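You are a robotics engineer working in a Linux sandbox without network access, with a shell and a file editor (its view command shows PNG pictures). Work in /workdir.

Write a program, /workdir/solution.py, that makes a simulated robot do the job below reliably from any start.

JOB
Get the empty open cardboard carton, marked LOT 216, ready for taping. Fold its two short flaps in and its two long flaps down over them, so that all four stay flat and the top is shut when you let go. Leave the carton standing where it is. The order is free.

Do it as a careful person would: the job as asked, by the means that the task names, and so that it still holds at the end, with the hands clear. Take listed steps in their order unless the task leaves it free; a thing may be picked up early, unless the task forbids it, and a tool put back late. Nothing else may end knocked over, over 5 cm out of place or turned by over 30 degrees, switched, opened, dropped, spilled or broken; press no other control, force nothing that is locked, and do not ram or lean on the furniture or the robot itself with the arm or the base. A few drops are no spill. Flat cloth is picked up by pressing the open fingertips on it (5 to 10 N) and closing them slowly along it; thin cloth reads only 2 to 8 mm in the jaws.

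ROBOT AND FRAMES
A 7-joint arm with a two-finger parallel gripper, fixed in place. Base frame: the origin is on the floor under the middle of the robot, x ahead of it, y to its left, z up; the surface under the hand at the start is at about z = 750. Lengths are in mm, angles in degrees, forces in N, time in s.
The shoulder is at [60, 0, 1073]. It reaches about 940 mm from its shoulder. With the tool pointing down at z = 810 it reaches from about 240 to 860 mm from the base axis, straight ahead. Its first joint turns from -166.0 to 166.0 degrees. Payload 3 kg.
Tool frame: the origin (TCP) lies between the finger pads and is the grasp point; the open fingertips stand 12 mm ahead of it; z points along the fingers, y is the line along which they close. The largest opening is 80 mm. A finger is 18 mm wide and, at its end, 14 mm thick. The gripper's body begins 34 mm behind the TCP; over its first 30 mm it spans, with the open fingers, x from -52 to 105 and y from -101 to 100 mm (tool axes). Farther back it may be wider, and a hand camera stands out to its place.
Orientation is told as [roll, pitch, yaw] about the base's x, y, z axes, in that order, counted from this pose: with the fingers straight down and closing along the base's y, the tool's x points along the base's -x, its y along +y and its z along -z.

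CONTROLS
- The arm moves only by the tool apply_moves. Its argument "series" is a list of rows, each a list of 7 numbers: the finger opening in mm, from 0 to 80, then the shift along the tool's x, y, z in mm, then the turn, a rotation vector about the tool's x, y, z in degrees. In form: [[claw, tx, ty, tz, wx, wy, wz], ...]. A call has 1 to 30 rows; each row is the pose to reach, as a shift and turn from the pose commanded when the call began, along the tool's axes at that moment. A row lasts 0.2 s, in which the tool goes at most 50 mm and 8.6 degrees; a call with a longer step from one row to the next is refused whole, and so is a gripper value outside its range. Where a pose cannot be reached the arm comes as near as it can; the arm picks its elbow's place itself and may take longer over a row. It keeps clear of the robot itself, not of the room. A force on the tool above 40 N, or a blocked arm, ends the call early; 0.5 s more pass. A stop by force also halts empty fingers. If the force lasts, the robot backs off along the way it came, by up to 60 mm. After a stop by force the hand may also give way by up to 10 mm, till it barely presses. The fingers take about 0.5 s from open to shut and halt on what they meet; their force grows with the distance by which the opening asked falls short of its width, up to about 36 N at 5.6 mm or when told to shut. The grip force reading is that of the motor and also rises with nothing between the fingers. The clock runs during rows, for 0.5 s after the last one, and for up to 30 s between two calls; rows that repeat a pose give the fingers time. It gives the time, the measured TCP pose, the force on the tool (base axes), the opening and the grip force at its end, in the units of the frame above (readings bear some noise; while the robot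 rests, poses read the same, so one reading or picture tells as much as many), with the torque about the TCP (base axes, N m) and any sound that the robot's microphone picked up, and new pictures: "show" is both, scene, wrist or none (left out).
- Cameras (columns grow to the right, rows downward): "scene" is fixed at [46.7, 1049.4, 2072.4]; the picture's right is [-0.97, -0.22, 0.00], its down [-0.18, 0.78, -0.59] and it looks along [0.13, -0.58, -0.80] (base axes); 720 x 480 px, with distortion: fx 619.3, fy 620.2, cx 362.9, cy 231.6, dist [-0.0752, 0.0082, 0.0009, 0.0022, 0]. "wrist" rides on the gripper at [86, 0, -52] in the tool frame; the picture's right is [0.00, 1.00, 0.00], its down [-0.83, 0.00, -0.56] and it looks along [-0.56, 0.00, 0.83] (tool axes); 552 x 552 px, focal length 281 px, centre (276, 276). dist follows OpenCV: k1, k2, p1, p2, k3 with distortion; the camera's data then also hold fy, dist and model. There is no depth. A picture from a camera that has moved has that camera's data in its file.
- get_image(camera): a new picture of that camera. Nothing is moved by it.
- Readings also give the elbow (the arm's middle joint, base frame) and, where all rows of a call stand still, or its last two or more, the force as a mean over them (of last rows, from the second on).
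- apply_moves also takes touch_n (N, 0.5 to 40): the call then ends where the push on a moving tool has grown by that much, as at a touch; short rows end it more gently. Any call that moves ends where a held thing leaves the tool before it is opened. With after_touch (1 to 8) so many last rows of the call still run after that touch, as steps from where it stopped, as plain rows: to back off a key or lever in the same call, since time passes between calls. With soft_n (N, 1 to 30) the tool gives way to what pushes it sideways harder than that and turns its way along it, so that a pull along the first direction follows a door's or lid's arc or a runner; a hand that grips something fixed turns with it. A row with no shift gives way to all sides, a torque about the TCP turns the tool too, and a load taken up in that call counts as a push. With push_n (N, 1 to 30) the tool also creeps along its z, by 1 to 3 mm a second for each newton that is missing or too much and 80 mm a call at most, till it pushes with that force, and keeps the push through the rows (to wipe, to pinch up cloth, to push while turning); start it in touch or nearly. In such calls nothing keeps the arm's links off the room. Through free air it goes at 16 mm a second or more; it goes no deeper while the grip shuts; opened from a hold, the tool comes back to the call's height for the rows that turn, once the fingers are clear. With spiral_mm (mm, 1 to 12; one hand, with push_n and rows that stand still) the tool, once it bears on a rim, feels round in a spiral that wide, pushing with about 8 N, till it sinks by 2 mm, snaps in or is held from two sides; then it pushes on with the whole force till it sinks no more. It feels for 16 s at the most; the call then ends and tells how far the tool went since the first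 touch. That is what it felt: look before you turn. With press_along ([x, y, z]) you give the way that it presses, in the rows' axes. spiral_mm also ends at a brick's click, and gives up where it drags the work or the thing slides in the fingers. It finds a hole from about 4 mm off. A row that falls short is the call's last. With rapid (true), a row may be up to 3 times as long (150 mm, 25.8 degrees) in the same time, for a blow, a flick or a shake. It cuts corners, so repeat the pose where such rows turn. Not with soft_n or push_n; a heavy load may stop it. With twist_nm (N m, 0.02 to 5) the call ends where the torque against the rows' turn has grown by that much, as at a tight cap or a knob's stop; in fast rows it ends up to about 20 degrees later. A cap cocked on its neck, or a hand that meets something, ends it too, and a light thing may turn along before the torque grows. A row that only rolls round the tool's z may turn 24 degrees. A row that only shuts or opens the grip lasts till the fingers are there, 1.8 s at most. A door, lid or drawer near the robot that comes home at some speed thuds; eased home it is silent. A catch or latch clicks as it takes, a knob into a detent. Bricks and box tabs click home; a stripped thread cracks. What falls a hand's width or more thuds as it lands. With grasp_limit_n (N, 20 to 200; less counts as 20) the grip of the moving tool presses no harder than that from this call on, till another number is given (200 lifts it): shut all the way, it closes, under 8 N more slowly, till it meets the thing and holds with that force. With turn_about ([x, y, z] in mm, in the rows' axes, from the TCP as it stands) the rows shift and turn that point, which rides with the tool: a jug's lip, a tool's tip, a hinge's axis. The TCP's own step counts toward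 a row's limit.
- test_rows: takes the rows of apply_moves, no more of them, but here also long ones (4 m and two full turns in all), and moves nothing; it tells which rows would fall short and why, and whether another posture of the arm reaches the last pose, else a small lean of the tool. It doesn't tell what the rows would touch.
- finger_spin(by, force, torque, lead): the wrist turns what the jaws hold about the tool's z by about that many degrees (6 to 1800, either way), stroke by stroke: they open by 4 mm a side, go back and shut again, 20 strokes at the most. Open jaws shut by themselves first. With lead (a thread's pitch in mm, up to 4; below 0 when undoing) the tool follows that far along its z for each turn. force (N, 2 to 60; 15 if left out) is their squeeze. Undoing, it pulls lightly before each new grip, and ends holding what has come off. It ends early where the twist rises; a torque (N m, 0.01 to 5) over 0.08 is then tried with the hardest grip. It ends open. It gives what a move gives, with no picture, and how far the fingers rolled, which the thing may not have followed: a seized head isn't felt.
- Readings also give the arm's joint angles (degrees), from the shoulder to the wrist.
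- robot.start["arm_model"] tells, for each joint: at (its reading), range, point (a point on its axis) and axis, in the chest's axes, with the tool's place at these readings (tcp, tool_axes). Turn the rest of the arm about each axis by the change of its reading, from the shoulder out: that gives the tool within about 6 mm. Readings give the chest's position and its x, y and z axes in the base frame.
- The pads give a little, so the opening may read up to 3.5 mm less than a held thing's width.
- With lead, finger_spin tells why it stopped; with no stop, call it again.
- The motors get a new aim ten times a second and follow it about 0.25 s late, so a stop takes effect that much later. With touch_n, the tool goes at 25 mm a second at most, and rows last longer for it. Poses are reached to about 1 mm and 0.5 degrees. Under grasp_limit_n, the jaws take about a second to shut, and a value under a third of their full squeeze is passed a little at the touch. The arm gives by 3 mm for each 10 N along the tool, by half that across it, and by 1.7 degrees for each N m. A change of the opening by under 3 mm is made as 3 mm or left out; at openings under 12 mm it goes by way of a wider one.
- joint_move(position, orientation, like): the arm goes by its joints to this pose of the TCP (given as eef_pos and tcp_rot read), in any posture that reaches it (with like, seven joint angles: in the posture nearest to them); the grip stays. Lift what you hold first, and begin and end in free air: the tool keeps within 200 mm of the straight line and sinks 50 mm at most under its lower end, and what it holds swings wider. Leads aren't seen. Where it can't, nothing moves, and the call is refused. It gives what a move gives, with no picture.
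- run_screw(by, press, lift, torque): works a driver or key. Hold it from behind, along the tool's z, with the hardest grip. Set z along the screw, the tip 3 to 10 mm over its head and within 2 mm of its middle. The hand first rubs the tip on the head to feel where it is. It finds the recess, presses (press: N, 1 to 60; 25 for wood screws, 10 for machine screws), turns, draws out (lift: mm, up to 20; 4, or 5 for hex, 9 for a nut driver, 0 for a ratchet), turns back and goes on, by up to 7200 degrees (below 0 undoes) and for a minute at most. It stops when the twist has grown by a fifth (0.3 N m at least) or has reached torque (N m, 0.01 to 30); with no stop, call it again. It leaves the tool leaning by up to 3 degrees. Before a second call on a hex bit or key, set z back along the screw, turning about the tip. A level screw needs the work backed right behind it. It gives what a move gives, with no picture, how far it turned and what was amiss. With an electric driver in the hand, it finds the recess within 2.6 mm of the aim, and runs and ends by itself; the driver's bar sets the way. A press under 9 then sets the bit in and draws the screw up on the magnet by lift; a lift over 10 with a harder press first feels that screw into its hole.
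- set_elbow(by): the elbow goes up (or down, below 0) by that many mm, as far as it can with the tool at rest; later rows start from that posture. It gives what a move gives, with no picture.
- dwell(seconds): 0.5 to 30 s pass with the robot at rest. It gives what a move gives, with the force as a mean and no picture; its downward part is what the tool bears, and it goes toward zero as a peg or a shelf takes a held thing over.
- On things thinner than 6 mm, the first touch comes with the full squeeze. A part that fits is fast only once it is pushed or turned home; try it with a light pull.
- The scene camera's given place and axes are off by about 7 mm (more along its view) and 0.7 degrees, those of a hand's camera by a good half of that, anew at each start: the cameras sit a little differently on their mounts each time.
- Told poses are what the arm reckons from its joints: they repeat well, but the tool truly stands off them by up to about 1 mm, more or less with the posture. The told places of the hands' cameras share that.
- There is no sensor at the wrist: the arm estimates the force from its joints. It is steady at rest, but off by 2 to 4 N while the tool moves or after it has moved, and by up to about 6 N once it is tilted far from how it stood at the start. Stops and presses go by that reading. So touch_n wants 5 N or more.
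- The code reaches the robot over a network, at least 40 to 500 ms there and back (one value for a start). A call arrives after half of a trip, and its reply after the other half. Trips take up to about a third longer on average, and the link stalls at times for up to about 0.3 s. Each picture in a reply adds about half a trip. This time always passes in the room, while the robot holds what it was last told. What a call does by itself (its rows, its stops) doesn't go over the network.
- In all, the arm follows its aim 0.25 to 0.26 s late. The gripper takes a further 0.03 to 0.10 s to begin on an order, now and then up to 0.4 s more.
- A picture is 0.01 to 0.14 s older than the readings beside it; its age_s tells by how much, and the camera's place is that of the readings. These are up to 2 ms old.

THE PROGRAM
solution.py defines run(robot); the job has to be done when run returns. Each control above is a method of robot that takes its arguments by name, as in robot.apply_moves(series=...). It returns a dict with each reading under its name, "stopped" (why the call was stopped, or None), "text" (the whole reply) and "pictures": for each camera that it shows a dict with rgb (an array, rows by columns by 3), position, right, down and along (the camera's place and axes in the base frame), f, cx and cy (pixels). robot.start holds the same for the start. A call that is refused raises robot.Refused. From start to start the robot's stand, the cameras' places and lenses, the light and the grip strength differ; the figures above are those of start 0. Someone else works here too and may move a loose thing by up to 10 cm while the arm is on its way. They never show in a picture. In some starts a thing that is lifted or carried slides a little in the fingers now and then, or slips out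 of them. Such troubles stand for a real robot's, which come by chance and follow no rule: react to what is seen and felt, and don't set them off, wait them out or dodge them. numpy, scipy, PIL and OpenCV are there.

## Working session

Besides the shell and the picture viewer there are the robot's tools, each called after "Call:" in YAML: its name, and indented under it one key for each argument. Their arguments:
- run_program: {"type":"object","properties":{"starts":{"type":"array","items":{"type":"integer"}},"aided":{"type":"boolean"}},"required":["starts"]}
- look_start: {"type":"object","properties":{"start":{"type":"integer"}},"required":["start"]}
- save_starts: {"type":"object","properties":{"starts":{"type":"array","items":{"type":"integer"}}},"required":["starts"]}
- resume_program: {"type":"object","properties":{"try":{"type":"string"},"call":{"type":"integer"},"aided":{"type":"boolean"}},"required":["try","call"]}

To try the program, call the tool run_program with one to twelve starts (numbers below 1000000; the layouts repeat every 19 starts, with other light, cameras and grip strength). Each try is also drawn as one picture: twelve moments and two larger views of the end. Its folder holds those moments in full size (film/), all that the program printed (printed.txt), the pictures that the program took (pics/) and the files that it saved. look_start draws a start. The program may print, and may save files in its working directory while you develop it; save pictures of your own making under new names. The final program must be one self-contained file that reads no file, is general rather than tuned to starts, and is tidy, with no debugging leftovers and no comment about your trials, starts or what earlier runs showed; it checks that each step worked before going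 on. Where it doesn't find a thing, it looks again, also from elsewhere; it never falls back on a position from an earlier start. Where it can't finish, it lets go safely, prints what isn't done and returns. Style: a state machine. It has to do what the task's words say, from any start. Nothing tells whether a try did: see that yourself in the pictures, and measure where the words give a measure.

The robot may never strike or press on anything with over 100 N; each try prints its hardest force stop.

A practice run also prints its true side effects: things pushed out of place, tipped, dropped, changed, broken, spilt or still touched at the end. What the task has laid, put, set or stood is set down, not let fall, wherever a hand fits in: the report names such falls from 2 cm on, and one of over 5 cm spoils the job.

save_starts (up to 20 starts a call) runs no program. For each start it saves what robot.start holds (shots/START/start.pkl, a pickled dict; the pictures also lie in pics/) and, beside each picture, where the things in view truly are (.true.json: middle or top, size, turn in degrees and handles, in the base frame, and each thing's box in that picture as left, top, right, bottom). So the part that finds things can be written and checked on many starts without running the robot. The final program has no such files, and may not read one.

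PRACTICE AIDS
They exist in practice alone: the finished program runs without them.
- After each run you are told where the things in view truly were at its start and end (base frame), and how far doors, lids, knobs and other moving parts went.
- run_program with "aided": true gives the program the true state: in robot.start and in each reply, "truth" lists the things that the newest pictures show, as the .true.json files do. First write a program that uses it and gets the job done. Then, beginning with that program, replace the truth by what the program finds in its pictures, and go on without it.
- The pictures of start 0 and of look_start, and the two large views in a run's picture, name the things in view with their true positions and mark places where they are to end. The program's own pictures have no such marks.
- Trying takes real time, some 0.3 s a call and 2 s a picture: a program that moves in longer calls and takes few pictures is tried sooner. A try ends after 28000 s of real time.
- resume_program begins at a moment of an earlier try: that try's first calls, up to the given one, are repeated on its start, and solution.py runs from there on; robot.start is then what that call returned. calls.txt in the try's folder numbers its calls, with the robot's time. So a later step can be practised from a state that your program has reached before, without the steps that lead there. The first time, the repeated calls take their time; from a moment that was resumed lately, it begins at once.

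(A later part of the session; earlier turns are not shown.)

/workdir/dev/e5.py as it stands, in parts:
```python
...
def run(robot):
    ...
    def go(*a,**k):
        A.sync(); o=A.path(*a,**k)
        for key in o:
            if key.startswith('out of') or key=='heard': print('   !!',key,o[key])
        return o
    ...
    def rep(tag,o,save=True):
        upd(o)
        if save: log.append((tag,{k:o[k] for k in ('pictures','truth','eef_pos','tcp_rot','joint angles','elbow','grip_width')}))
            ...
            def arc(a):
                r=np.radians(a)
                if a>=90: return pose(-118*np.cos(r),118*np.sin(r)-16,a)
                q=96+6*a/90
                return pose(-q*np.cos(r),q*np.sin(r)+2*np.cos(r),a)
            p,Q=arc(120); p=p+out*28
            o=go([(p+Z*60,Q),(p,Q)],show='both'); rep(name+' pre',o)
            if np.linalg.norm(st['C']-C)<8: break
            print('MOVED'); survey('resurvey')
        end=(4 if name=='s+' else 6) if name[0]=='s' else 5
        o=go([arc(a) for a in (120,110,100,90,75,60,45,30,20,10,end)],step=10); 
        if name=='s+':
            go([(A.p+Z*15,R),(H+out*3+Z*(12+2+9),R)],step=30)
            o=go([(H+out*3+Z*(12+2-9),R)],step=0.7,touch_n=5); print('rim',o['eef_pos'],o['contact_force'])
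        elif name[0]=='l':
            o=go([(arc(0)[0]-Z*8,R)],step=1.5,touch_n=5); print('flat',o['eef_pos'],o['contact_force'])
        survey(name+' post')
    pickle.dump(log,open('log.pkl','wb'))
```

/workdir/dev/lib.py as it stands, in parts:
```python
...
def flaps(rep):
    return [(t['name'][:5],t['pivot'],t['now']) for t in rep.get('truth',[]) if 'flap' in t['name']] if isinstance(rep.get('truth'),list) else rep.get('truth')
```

Call:
run_program:
  starts: [0,1,2,5,6,7,8,9,10,11]
  aided: true

```text
start 0: the program ran to its end; ended at 74 s after 17 calls; force stops 0; side effects: carton was pushed out of place; picture: runs/006_start0/film.png
truly, at the start (base frame, mm): short carton flap middle [117.0, 618.0, 1044.0], turned to 120.1 degrees (shut 0.0, open 120.0); short carton flap middle [491.0, 244.0, 1044.0], turned to 120.1 degrees (shut 0.0, open 120.0); long carton flap middle [199.0, 327.0, 1049.0], turned to 120.1 degrees (shut 0.0, open 120.0); long carton flap middle [409.0, 536.0, 1049.0], turned to 120.1 degrees (shut 0.0, open 120.0)
truly, at the end (base frame, mm): short carton flap middle [123.0, 502.0, 993.0], turned to -0.1 degrees (shut 0.0, open 120.0); short carton flap middle [348.0, 230.0, 993.0], turned to -0.8 degrees (shut 0.0, open 120.0); long carton flap middle [190.0, 328.0, 998.0], turned to -0.2 degrees (shut 0.0, open 120.0); long carton flap middle [312.0, 429.0, 1054.0], turned to 70.6 degrees (shut 0.0, open 120.0)
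truly, parts that move: short carton flap turns from 0 (shut) to 120 (open) degrees: 120.1 at the start, 5.8 to 120.2 on the way, 5.8 at the end; short carton flap turns from 0 (shut) to 120 (open) degrees: 120.1 at the start, 0.2 to 120.1 on the way, 0.2 at the end; long carton flap turns from 0 (shut) to 120 (open) degrees: 120.1 at the start, 120.1 to 120.3 on the way, 120.3 at the end; long carton flap turns from 0 (shut) to 120 (open) degrees: 120.1 at the start, 120.1 to 120.3 on the way, 120.3 at the end; pressure roller turns from 0 (shut) to 360 (open) degrees: 0 at the start, 0 to 0 on the way, 0 at the end; tape hub turns from 0 (shut) to 360 (open) degrees: 0 at the start, 0 to 0 on the way, 0 at the end; tape brake turns from 0 (shut) to 7 (open) degrees: -0 at the start, -0 to -0 on the way, -0 at the end; short carton flap turns from 0 (shut) to 120 (open) degrees: 4.2 at the start, 4.2 to 4.2 on the way, 4.2 at the end
su [120.1, 120.1, 120.1, 120.1] [0. 0.]
rim [471.6, 263.2, 1007.9] [-1.2, 0.1, -0.4]
s+ [120.2, 0.3, 120.2, 120.2] [0. 0.]
s- [5.8, 0.2, 120.3, 120.3] [0. 0.]
flat [326.1, 454.1, 1027.3] [-1.8, -1.0, 3.9]
l+ [3.7, -0.6, 119.7, 70.7] [-68.5 -65.5]
   !! heard thud
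flat [211.4, 346.3, 1012.1] [0.0, 0.0, 1.4]
l- [-0.1, -0.8, -0.2, 70.6] [-68.5 -65.5]

start 1: the program ran to its end; ended at 63 s after 17 calls; force stops 0; side effects: carton was pushed out of place; picture: runs/006_start1/film.png
truly, at the start (base frame, mm): short carton flap middle [153.0, 583.0, 1044.0], turned to 120.1 degrees (shut 0.0, open 120.0); short carton flap middle [526.0, 209.0, 1044.0], turned to 120.1 degrees (shut 0.0, open 120.0); long carton flap middle [235.0, 291.0, 1049.0], turned to 120.1 degrees (shut 0.0, open 120.0); long carton flap middle [444.0, 501.0, 1049.0], turned to 120.1 degrees (shut 0.0, open 120.0)
truly, at the end (base frame, mm): long carton flap middle [245.0, 302.0, 998.0], turned to -0.2 degrees (shut 0.0, open 120.0); long carton flap middle [332.0, 383.0, 998.0], turned to -0.2 degrees (shut 0.0, open 120.0)
truly, parts that move: short carton flap turns from 0 (shut) to 120 (open) degrees: 120.1 at the start, 5.1 to 120.2 on the way, 5.1 at the end; short carton flap turns from 0 (shut) to 120 (open) degrees: 120.1 at the start, -1.4 to 120.1 on the way, -1.4 at the end; long carton flap turns from 0 (shut) to 120 (open) degrees: 120.1 at the start, 120.1 to 120.3 on the way, 120.3 at the end; long carton flap turns from 0 (shut) to 120 (open) degrees: 120.1 at the start, 120.1 to 120.3 on the way, 120.3 at the end; tape hub turns from 0 (shut) to 360 (open) degrees: 0 at the start, 0 to 0 on the way, 0 at the end; short carton flap turns from 0 (shut) to 120 (open) degrees: 0.7 at the start, -0.3 to 0.7 on the way, -0.3 at the end; short carton flap turns from 0 (shut) to 120 (open) degrees: -3 at the start, -3.3 to -3 on the way, -3.3 at the end; long carton flap turns from 0 (shut) to 120 (open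) degrees: 119.7 at the start, -0.2 to 119.9 on the way, -0.2 at the end
su [120.1, 120.1, 120.1, 120.1] [0. 0.]
   !! heard thud
rim [508.3, 229.1, 1007.9] [0.0, -1.8, 2.6]
s+ [120.2, -1.2, 120.2, 120.2] [0. 0.]
s- [5.1, -1.4, 120.3, 120.3] [0. 0.]
   !! heard thud
flat [362.1, 418.1, 1012.3] [-1.2, 0.0, 1.4]
l+ [-0.1, -3.1, 119.9, -0.2] [-51. -53.]
   !! heard thud
flat [265.6, 320.9, 1012.0] [0.3, -1.0, 1.4]
l- [-0.2, -0.2] [-51. -53.]

start 2: the program ran to its end; ended at 67 s after 17 calls; force stops 0; side effects: carton was pushed out of place; picture: runs/006_start2/film.png
truly, at the start (base frame, mm): short carton flap middle [188.0, 618.0, 1044.0], turned to 120.1 degrees (shut 0.0, open 120.0); short carton flap middle [562.0, 245.0, 1044.0], turned to 120.1 degrees (shut 0.0, open 120.0); long carton flap middle [270.0, 327.0, 1049.0], turned to 120.1 degrees (shut 0.0, open 120.0); long carton flap middle [479.0, 536.0, 1049.0], turned to 120.1 degrees (shut 0.0, open 120.0)
truly, at the end (base frame, mm): short carton flap middle [230.0, 527.0, 993.0], turned to -0.2 degrees (shut 0.0, open 120.0); short carton flap middle [451.0, 251.0, 991.0], turned to -2.4 degrees (shut 0.0, open 120.0); long carton flap middle [294.0, 352.0, 998.0], turned to -0.2 degrees (shut 0.0, open 120.0); long carton flap middle [419.0, 452.0, 1054.0], turned to 72.8 degrees (shut 0.0, open 120.0)
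truly, parts that move: short carton flap turns from 0 (shut) to 120 (open) degrees: 120.1 at the start, 6.2 to 120.2 on the way, 6.2 at the end; short carton flap turns from 0 (shut) to 120 (open) degrees: 120.1 at the start, -0.6 to 120.1 on the way, -0.6 at the end; long carton flap turns from 0 (shut) to 120 (open) degrees: 120.1 at the start, 120.1 to 120.3 on the way, 120.3 at the end; long carton flap turns from 0 (shut) to 120 (open) degrees: 120.1 at the start, 120.1 to 120.3 on the way, 120.3 at the end; pressure roller turns from 0 (shut) to 360 (open) degrees: 0 at the start, 0 to 0 on the way, 0 at the end; tape hub turns from 0 (shut) to 360 (open) degrees: 0 at the start, 0 to 0 on the way, 0 at the end; tape brake turns from 0 (shut) to 7 (open) degrees: -0 at the start, -0 to -0 on the way, -0 at the end; short carton flap turns from 0 (shut) to 120 (open) degrees: 5 at the start, 4.6 to 5 on the way, 4.6 at the end
su [120.1, 120.1, 120.1, 120.1] [0. 0.]
   !! heard thud
rim [542.3, 263.5, 1007.8] [0.1, -0.1, 0.5]
s+ [120.2, -0.5, 120.2, 120.2] [0. 0.]
s- [6.2, -0.6, 120.3, 120.3] [0. 0.]
flat [397.3, 454.2, 1027.9] [-0.4, 0.0, 6.6]
l+ [4.6, -1.3, 119.5, 74.3] [-69.5 -69.5]
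   !! heard thud
flat [279.8, 342.4, 1012.2] [-0.8, 0.2, -0.3]
l- [-0.2, -2.4, -0.2, 72.8] [-34.  -42.5]

start 5: the program ran to its end; ended at 67 s after 17 calls; force stops 0; side effects: carton was pushed out of place; picture: runs/006_start5/film.png
truly, at the start (base frame, mm): short carton flap middle [188.0, 618.0, 1044.0], turned to 120.1 degrees (shut 0.0, open 120.0); short carton flap middle [562.0, 244.0, 1044.0], turned to 120.1 degrees (shut 0.0, open 120.0); long carton flap middle [270.0, 327.0, 1049.0], turned to 120.1 degrees (shut 0.0, open 120.0); long carton flap middle [480.0, 536.0, 1049.0], turned to 120.1 degrees (shut 0.0, open 120.0)
truly, at the end (base frame, mm): long carton flap middle [280.0, 336.0, 998.0], turned to -0.2 degrees (shut 0.0, open 120.0); long carton flap middle [363.0, 421.0, 998.0], turned to -0.2 degrees (shut 0.0, open 120.0)
truly, parts that move: short carton flap turns from 0 (shut) to 120 (open) degrees: 120.1 at the start, 5.3 to 120.2 on the way, 5.3 at the end; short carton flap turns from 0 (shut) to 120 (open) degrees: 120.1 at the start, 0.2 to 120.1 on the way, 0.2 at the end; long carton flap turns from 0 (shut) to 120 (open) degrees: 120.1 at the start, 120.1 to 120.3 on the way, 120.3 at the end; long carton flap turns from 0 (shut) to 120 (open) degrees: 120.1 at the start, 120.1 to 120.3 on the way, 120.3 at the end; short carton flap turns from 0 (shut) to 120 (open) degrees: 0.8 at the start, -0.4 to 0.8 on the way, -0.4 at the end; short carton flap turns from 0 (shut) to 120 (open) degrees: -1.1 at the start, -1.4 to -1.1 on the way, -1.4 at the end; long carton flap turns from 0 (shut) to 120 (open) degrees: 119.8 at the start, -0.2 to 119.8 on the way, -0.2 at the end; long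 carton flap turns from 0 (shut) to 120 (open) degrees: 18.5 at the start, -0.2 to 18.5 on the way, -0.2 at the end
su [120.1, 120.1, 120.1, 120.1] [0. 0.]
rim [542.4, 262.7, 1008.0] [-2.7, 1.6, 1.7]
s+ [120.2, 0.3, 120.2, 120.2] [0. 0.]
s- [5.3, 0.2, 120.3, 120.3] [0. 0.]
   !! heard thud
flat [398.1, 453.6, 1012.5] [-1.1, -0.7, 2.0]
l+ [-0.2, -1.2, 119.8, -0.2] [-53.  -52.5]
flat [300.0, 355.7, 1012.2] [-1.5, 0.4, 2.0]
l- [-0.2, -0.2] [-53.  -52.5]

start 6: the program ran to its end; ended at 70 s after 17 calls; force stops 0; side effects: carton was pushed out of place; picture: runs/006_start6/film.png
truly, at the start (base frame, mm): short carton flap middle [117.0, 618.0, 1044.0], turned to 120.1 degrees (shut 0.0, open 120.0); short carton flap middle [491.0, 244.0, 1044.0], turned to 120.1 degrees (shut 0.0, open 120.0); long carton flap middle [199.0, 327.0, 1049.0], turned to 120.1 degrees (shut 0.0, open 120.0); long carton flap middle [409.0, 536.0, 1049.0], turned to 120.1 degrees (shut 0.0, open 120.0)
truly, at the end (base frame, mm): short carton flap middle [97.0, 468.0, 994.0], turned to -0.1 degrees (shut 0.0, open 120.0); short carton flap middle [380.0, 256.0, 991.0], turned to -2.6 degrees (shut 0.0, open 120.0); long carton flap middle [203.0, 314.0, 998.0], turned to -0.2 degrees (shut 0.0, open 120.0); long carton flap middle [297.0, 441.0, 1054.0], turned to 70.3 degrees (shut 0.0, open 120.0)
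truly, parts that move: short carton flap turns from 0 (shut) to 120 (open) degrees: 120.1 at the start, 5.7 to 120.2 on the way, 5.7 at the end; short carton flap turns from 0 (shut) to 120 (open) degrees: 120.1 at the start, -1.7 to 120.1 on the way, -1.7 at the end; long carton flap turns from 0 (shut) to 120 (open) degrees: 120.1 at the start, 120.1 to 120.3 on the way, 120.3 at the end; long carton flap turns from 0 (shut) to 120 (open) degrees: 120.1 at the start, 120.1 to 120.3 on the way, 120.3 at the end; pressure roller turns from 0 (shut) to 360 (open) degrees: 0 at the start, 0 to 0 on the way, 0 at the end; short carton flap turns from 0 (shut) to 120 (open) degrees: 4.2 at the start, -0.1 to 4.2 on the way, -0.1 at the end; short carton flap turns from 0 (shut) to 120 (open) degrees: -2.4 at the start, -2.6 to -2.4 on the way, -2.6 at the end; long carton flap turns from 0 (shut) to 120 (open) degrees: 119.4 at the start, -0.2 to 119.5 on the way, -0.2 at the end
su [120.1, 120.1, 120.1, 120.1] [0. 0.]
   !! heard thud
rim [471.8, 262.6, 1007.7] [-0.6, 0.3, 2.2]
s+ [120.2, -1.5, 120.2, 120.2] [0. 0.]
s- [5.7, -1.7, 120.3, 120.3] [0. 0.]
flat [326.0, 454.0, 1027.5] [-1.1, -0.6, 5.6]
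l+ [3.7, -2.4, 119.5, 70.3] [-66.  -69.5]
   !! heard thud
flat [218.7, 337.5, 1012.1] [0.3, -0.1, 2.2]
l- [-0.1, -2.6, -0.2, 70.3] [-66.  -69.5]

start 7: the program ran to its end; ended at 62 s after 17 calls; force stops 0; side effects: carton was pushed out of place; picture: runs/006_start7/film.png
truly, at the start (base frame, mm): short carton flap middle [153.0, 583.0, 1044.0], turned to 120.1 degrees (shut 0.0, open 120.0); short carton flap middle [526.0, 209.0, 1044.0], turned to 120.1 degrees (shut 0.0, open 120.0); long carton flap middle [235.0, 291.0, 1049.0], turned to 120.1 degrees (shut 0.0, open 120.0); long carton flap middle [444.0, 501.0, 1049.0], turned to 120.1 degrees (shut 0.0, open 120.0); empty carton middle [339.0, 396.0, 874.0], turned -45.0 degrees
truly, at the end (base frame, mm): short carton flap middle [129.0, 436.0, 994.0], turned to -0.0 degrees (shut 0.0, open 120.0); short carton flap middle [410.0, 222.0, 992.0], turned to -1.6 degrees (shut 0.0, open 120.0); long carton flap middle [234.0, 282.0, 998.0], turned to -0.2 degrees (shut 0.0, open 120.0); long carton flap middle [329.0, 408.0, 1054.0], turned to 70.6 degrees (shut 0.0, open 120.0)
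truly, parts that move: short carton flap turns from 0 (shut) to 120 (open) degrees: 120.1 at the start, 5.9 to 120.2 on the way, 5.9 at the end; short carton flap turns from 0 (shut) to 120 (open) degrees: 120.1 at the start, 0.3 to 120.1 on the way, 0.3 at the end; long carton flap turns from 0 (shut) to 120 (open) degrees: 120.1 at the start, 120.1 to 120.3 on the way, 120.3 at the end; long carton flap turns from 0 (shut) to 120 (open) degrees: 120.1 at the start, 120.1 to 120.3 on the way, 120.3 at the end; short carton flap turns from 0 (shut) to 120 (open) degrees: 120.2 at the start, 5.9 to 120.2 on the way, 5.9 at the end; pressure roller turns from 0 (shut) to 360 (open) degrees: 0 at the start, 0 to 0 on the way, 0 at the end; tape hub turns from 0 (shut) to 360 (open) degrees: 0 at the start, 0 to 0 on the way, 0 at the end; tape brake turns from 0 (shut) to 7 (open) degrees: -0 at the start, -0 to -0 on the way, -0 at the end
su [120.1, 120.1, 120.1, 120.1] [0.5 0. ]
rim [508.0, 228.4, 1007.8] [-0.3, 1.5, 2.1]
s+ [120.2, 0.4, 120.2, 120.2] [0.5 0. ]
s- [5.9, 0.3, 120.3, 120.3] [0.5 0. ]
flat [362.0, 418.6, 1027.8] [-1.1, 1.5, 5.5]
l+ [4.1, -0.5, 119.4, 72.0] [-69.5 -66.5]
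   !! heard thud
flat [250.5, 304.0, 1012.1] [0.9, 1.1, 1.5]
l- [-0.0, -1.6, -0.2, 70.6] [-69.5 -66.5]

start 8: the program ran to its end; ended at 72 s after 18 calls; force stops 0; side effects: carton was pushed out of place; picture: runs/006_start8/film.png
truly, at the start (base frame, mm): short carton flap middle [188.0, 618.0, 1044.0], turned to 120.1 degrees (shut 0.0, open 120.0); short carton flap middle [562.0, 245.0, 1044.0], turned to 120.1 degrees (shut 0.0, open 120.0); long carton flap middle [270.0, 327.0, 1049.0], turned to 120.1 degrees (shut 0.0, open 120.0); long carton flap middle [479.0, 536.0, 1049.0], turned to 120.1 degrees (shut 0.0, open 120.0)
truly, at the end (base frame, mm): long carton flap middle [281.0, 324.0, 998.0], turned to -0.2 degrees (shut 0.0, open 120.0); long carton flap middle [351.0, 420.0, 998.0], turned to -0.2 degrees (shut 0.0, open 120.0)
truly, parts that move: short carton flap turns from 0 (shut) to 120 (open) degrees: 120.1 at the start, 5.4 to 120.2 on the way, 5.4 at the end; short carton flap turns from 0 (shut) to 120 (open) degrees: 120.1 at the start, -0.1 to 120.1 on the way, -0.1 at the end; long carton flap turns from 0 (shut) to 120 (open) degrees: 120.1 at the start, 120.1 to 120.3 on the way, 120.3 at the end; long carton flap turns from 0 (shut) to 120 (open) degrees: 120.1 at the start, 120.1 to 120.3 on the way, 120.3 at the end; tape hub turns from 0 (shut) to 360 (open) degrees: 0 at the start, 0 to 0 on the way, 0 at the end; tape brake turns from 0 (shut) to 7 (open) degrees: -0 at the start, -0 to -0 on the way, -0 at the end; short carton flap turns from 0 (shut) to 120 (open) degrees: 0.9 at the start, -0.3 to 0.9 on the way, -0.3 at the end; short carton flap turns from 0 (shut) to 120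 (open) degrees: -0.8 at the start, -1.1 to -0.8 on the way, -1.1 at the end
su [120.1, 120.1, 120.1, 120.1] [0. 0.]
   !! heard thud
rim [542.7, 262.9, 1007.9] [0.4, -1.2, 2.0]
s+ [120.2, 0.0, 120.2, 120.2] [0. 0.]
s- [5.4, -0.1, 120.3, 120.3] [0. 0.]
   !! heard thud
flat [397.2, 452.9, 1012.3] [-0.7, -1.0, 0.2]
l+ [-0.2, -0.9, 120.5, -0.2] [-59.  -59.5]
   !! heard thud
flat [296.4, 346.9, 1012.1] [-1.1, -0.1, -0.1]
l- [-0.2, -0.2] [-59.  -59.5]

start 9: the program ran to its end; ended at 69 s after 17 calls; force stops 0; side effects: carton was pushed out of place; picture: runs/006_start9/film.png
truly, at the start (base frame, mm): short carton flap middle [188.0, 618.0, 1044.0], turned to 120.1 degrees (shut 0.0, open 120.0); short carton flap middle [562.0, 244.0, 1044.0], turned to 120.1 degrees (shut 0.0, open 120.0); long carton flap middle [270.0, 327.0, 1049.0], turned to 120.1 degrees (shut 0.0, open 120.0); long carton flap middle [480.0, 536.0, 1049.0], turned to 120.1 degrees (shut 0.0, open 120.0)
truly, at the end (base frame, mm): short carton flap middle [200.0, 507.0, 994.0], turned to -0.1 degrees (shut 0.0, open 120.0); short carton flap middle [415.0, 227.0, 993.0], turned to -0.6 degrees (shut 0.0, open 120.0); long carton flap middle [261.0, 330.0, 998.0], turned to -0.2 degrees (shut 0.0, open 120.0); long carton flap middle [384.0, 425.0, 1053.0], turned to 67.5 degrees (shut 0.0, open 120.0)
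truly, parts that move: short carton flap turns from 0 (shut) to 120 (open) degrees: 120.1 at the start, 5.7 to 120.2 on the way, 5.7 at the end; short carton flap turns from 0 (shut) to 120 (open) degrees: 120.1 at the start, 0.3 to 120.1 on the way, 0.3 at the end; long carton flap turns from 0 (shut) to 120 (open) degrees: 120.1 at the start, 120.1 to 120.3 on the way, 120.3 at the end; long carton flap turns from 0 (shut) to 120 (open) degrees: 120.1 at the start, 120.1 to 120.3 on the way, 120.3 at the end; pressure roller turns from 0 (shut) to 360 (open) degrees: 0 at the start, 0 to 0 on the way, 0 at the end; tape hub turns from 0 (shut) to 360 (open) degrees: 0 at the start, 0 to 0 on the way, 0 at the end; tape brake turns from 0 (shut) to 7 (open) degrees: -0 at the start, -0 to -0 on the way, -0 at the end; short carton flap turns from 0 (shut) to 120 (open) degrees: 3.9 at the start, 3.9 to 3.9 on the way, 3.9 at the end
su [120.1, 120.1, 120.1, 120.1] [0. 0.]
rim [542.6, 262.9, 1007.8] [-1.1, -0.4, 1.8]
s+ [120.2, 0.5, 120.2, 120.2] [0. 0.]
s- [5.7, 0.3, 120.3, 120.3] [0. 0.]
flat [398.1, 452.8, 1027.0] [0.4, -2.7, 5.0]
l+ [3.4, -0.4, 119.7, 67.6] [-67. -65.]
   !! heard thud
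flat [283.2, 347.1, 1012.0] [0.0, -0.6, 1.5]
l- [-0.1, -0.6, -0.2, 67.5] [-67. -65.]

start 10: the program ran to its end; ended at 61 s after 17 calls; force stops 0; side effects: carton was pushed out of place; picture: runs/006_start10/film.png
truly, at the start (base frame, mm): short carton flap middle [188.0, 618.0, 1044.0], turned to 120.1 degrees (shut 0.0, open 120.0); short carton flap middle [562.0, 245.0, 1044.0], turned to 120.1 degrees (shut 0.0, open 120.0); long carton flap middle [270.0, 327.0, 1049.0], turned to 120.1 degrees (shut 0.0, open 120.0); long carton flap middle [479.0, 536.0, 1049.0], turned to 120.1 degrees (shut 0.0, open 120.0)
truly, at the end (base frame, mm): short carton flap middle [195.0, 503.0, 993.0], turned to -0.3 degrees (shut 0.0, open 120.0); short carton flap middle [420.0, 232.0, 989.0], turned to -4.1 degrees (shut 0.0, open 120.0); long carton flap middle [262.0, 330.0, 998.0], turned to -0.2 degrees (shut 0.0, open 120.0); long carton flap middle [383.0, 431.0, 1054.0], turned to 70.4 degrees (shut 0.0, open 120.0)
truly, parts that move: short carton flap turns from 0 (shut) to 120 (open) degrees: 120.1 at the start, 6.1 to 120.2 on the way, 6.1 at the end; short carton flap turns from 0 (shut) to 120 (open) degrees: 120.1 at the start, -1.5 to 120.1 on the way, -1.5 at the end; long carton flap turns from 0 (shut) to 120 (open) degrees: 120.1 at the start, 120.1 to 120.3 on the way, 120.3 at the end; long carton flap turns from 0 (shut) to 120 (open) degrees: 120.1 at the start, 120.1 to 120.3 on the way, 120.3 at the end; short carton flap turns from 0 (shut) to 120 (open) degrees: 4.9 at the start, -0.3 to 4.9 on the way, -0.3 at the end; short carton flap turns from 0 (shut) to 120 (open) degrees: -2.1 at the start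, -2.1 to -2.1 on the way, -2.1 at the end; long carton flap turns from 0 (shut) to 120 (open) degrees: 119.7 at the start, 119.7 to 119.7 on the way, 119.7 at the end; long carton flap turns from 0 (shut) to 120 (open) degrees: 73.3 at the start, 73.3 to 73.4 on the way, 73.4 at the end
su [120.1, 120.1, 120.1, 120.1] [0. 0.]
   !! heard thud
rim [542.5, 262.8, 1007.4] [0.5, 0.1, -1.2]
s+ [120.2, -1.4, 120.2, 120.2] [0. 0.]
s- [6.1, -1.5, 120.3, 120.3] [0. 0.]
flat [396.6, 454.4, 1026.6] [0.1, -0.8, 2.7]
l+ [4.5, -2.1, 119.7, 73.4] [-68. -65.]
   !! heard thud
flat [282.4, 346.2, 1011.6] [0.8, -0.5, -1.2]
l- [-0.3, -4.1, -0.2, 70.4] [-67. -64.]

start 11: the program ran to its end; ended at 68 s after 17 calls; force stops 0; side effects: carton was pushed out of place; picture: runs/006_start11/film.png
truly, at the start (base frame, mm): short carton flap middle [188.0, 618.0, 1044.0], turned to 120.1 degrees (shut 0.0, open 120.0); short carton flap middle [562.0, 244.0, 1044.0], turned to 120.1 degrees (shut 0.0, open 120.0); long carton flap middle [270.0, 327.0, 1049.0], turned to 120.1 degrees (shut 0.0, open 120.0); long carton flap middle [480.0, 536.0, 1049.0], turned to 120.1 degrees (shut 0.0, open 120.0)
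truly, at the end (base frame, mm): short carton flap middle [202.0, 504.0, 994.0], turned to -0.1 degrees (shut 0.0, open 120.0); short carton flap middle [417.0, 225.0, 992.0], turned to -1.6 degrees (shut 0.0, open 120.0); long carton flap middle [263.0, 328.0, 998.0], turned to -0.2 degrees (shut 0.0, open 120.0); long carton flap middle [388.0, 425.0, 1054.0], turned to 70.6 degrees (shut 0.0, open 120.0)
truly, parts that move: short carton flap turns from 0 (shut) to 120 (open) degrees: 120.1 at the start, 5.7 to 120.2 on the way, 5.7 at the end; short carton flap turns from 0 (shut) to 120 (open) degrees: 120.1 at the start, 0.1 to 120.1 on the way, 0.1 at the end; long carton flap turns from 0 (shut) to 120 (open) degrees: 120.1 at the start, 120.1 to 120.3 on the way, 120.3 at the end; long carton flap turns from 0 (shut) to 120 (open) degrees: 120.1 at the start, 120.1 to 120.3 on the way, 120.3 at the end; tape hub turns from 0 (shut) to 360 (open) degrees: 0 at the start, 0 to 0 on the way, 0 at the end; short carton flap turns from 0 (shut) to 120 (open) degrees: 4.3 at the start, 4.3 to 4.3 on the way, 4.3 at the end; short carton flap turns from 0 (shut) to 120 (open) degrees: -1.1 at the start, -1.1 to -1.1 on the way, -1.1 at the end; long carton flap turns from 0 (shut) to 120 (open) degrees: 120.3 at the start, 120.3 to 120.3 on the way, 120.3 at the end
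su [120.1, 120.1, 120.1, 120.1] [0. 0.]
rim [542.6, 263.2, 1008.2] [0.6, 0.5, 0.3]
s+ [120.2, 0.3, 120.2, 120.2] [0. 0.]
s- [5.7, 0.1, 120.3, 120.3] [0. 0.]
flat [398.7, 454.1, 1027.3] [0.9, 2.9, 4.6]
l+ [3.9, -1.2, 120.4, 71.0] [-65.5 -67. ]
flat [284.1, 345.6, 1012.2] [-0.5, 0.4, 1.2]
l- [-0.1, -1.6, -0.2, 70.6] [-65.5 -67. ]
```

View /workdir/runs/006_start9/film.png

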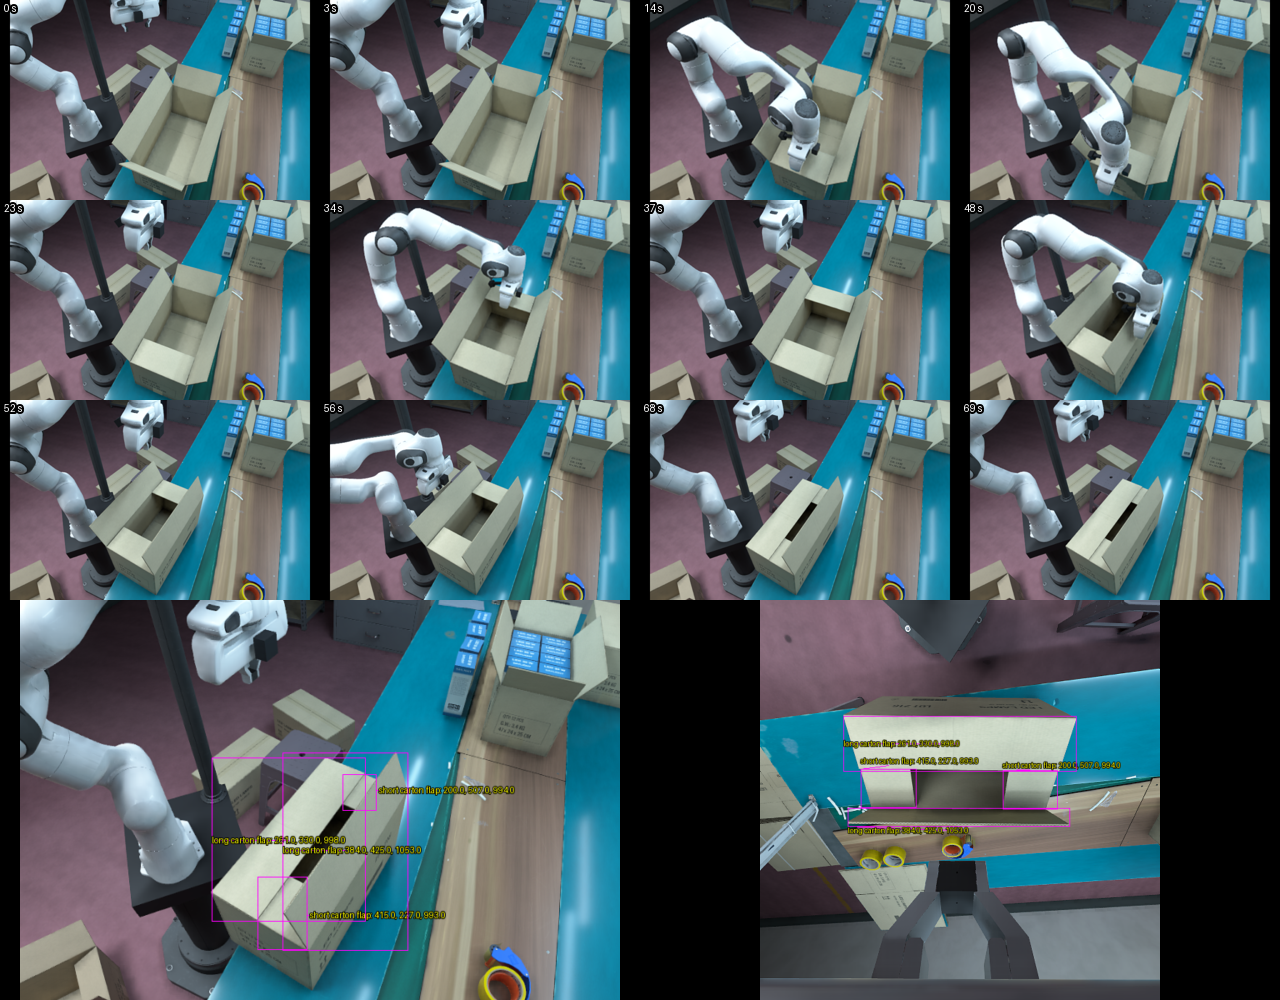

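```bash
cd /workdir; python3 - <<'E'
s=open('dev/e5.py').read()
s=s.replace("end=(4 if name=='s+' else 6) if name[0]=='s' else 5","end={'s+':3,'s-':-0.7}.get(name,5)")
s=s.replace("""            go([(A.p+Z*15,R),(H+out*3+Z*(12+2+9),R)],step=30)
            o=go([(H+out*3+Z*(12+2-9),R)],step=0.7,touch_n=5); print('rim',o['eef_pos'],o['contact_force'])""",
"""            off=[-8,-4,0,4,8][int(robot.start['eef_pos'][2]*10)%5]
            go([(A.p+Z*15,R),(H+out*off+Z*(12+2+9),R)],step=30)
            o=go([(H+out*off+Z*(12+2-9),R)],step=1.0,touch_n=5,show='scene'); print('rim',off,o['eef_pos'],o['contact_force'],[f[2] for f in flaps(o)])
            go([(A.p+Z*15,R),arc(8)],step=30); go([arc(-0.7)],step=3)""")
s=s.replace("o=go([arc(a) for a in (120,110,100,90,75,60,45,30,20,10,end)],step=10); ","o=go([arc(a) for a in (120,110,100,90,75,60)],step=10,show='scene'); rep(name+' mid',o); o=go([arc(a) for a in (45,30,20,10,6,end)],step=10)")
open('dev/e6.py','w').write(s)
E
cat dev/lib.py dev/e6.py > solution.py
```

```text
(no output)
```

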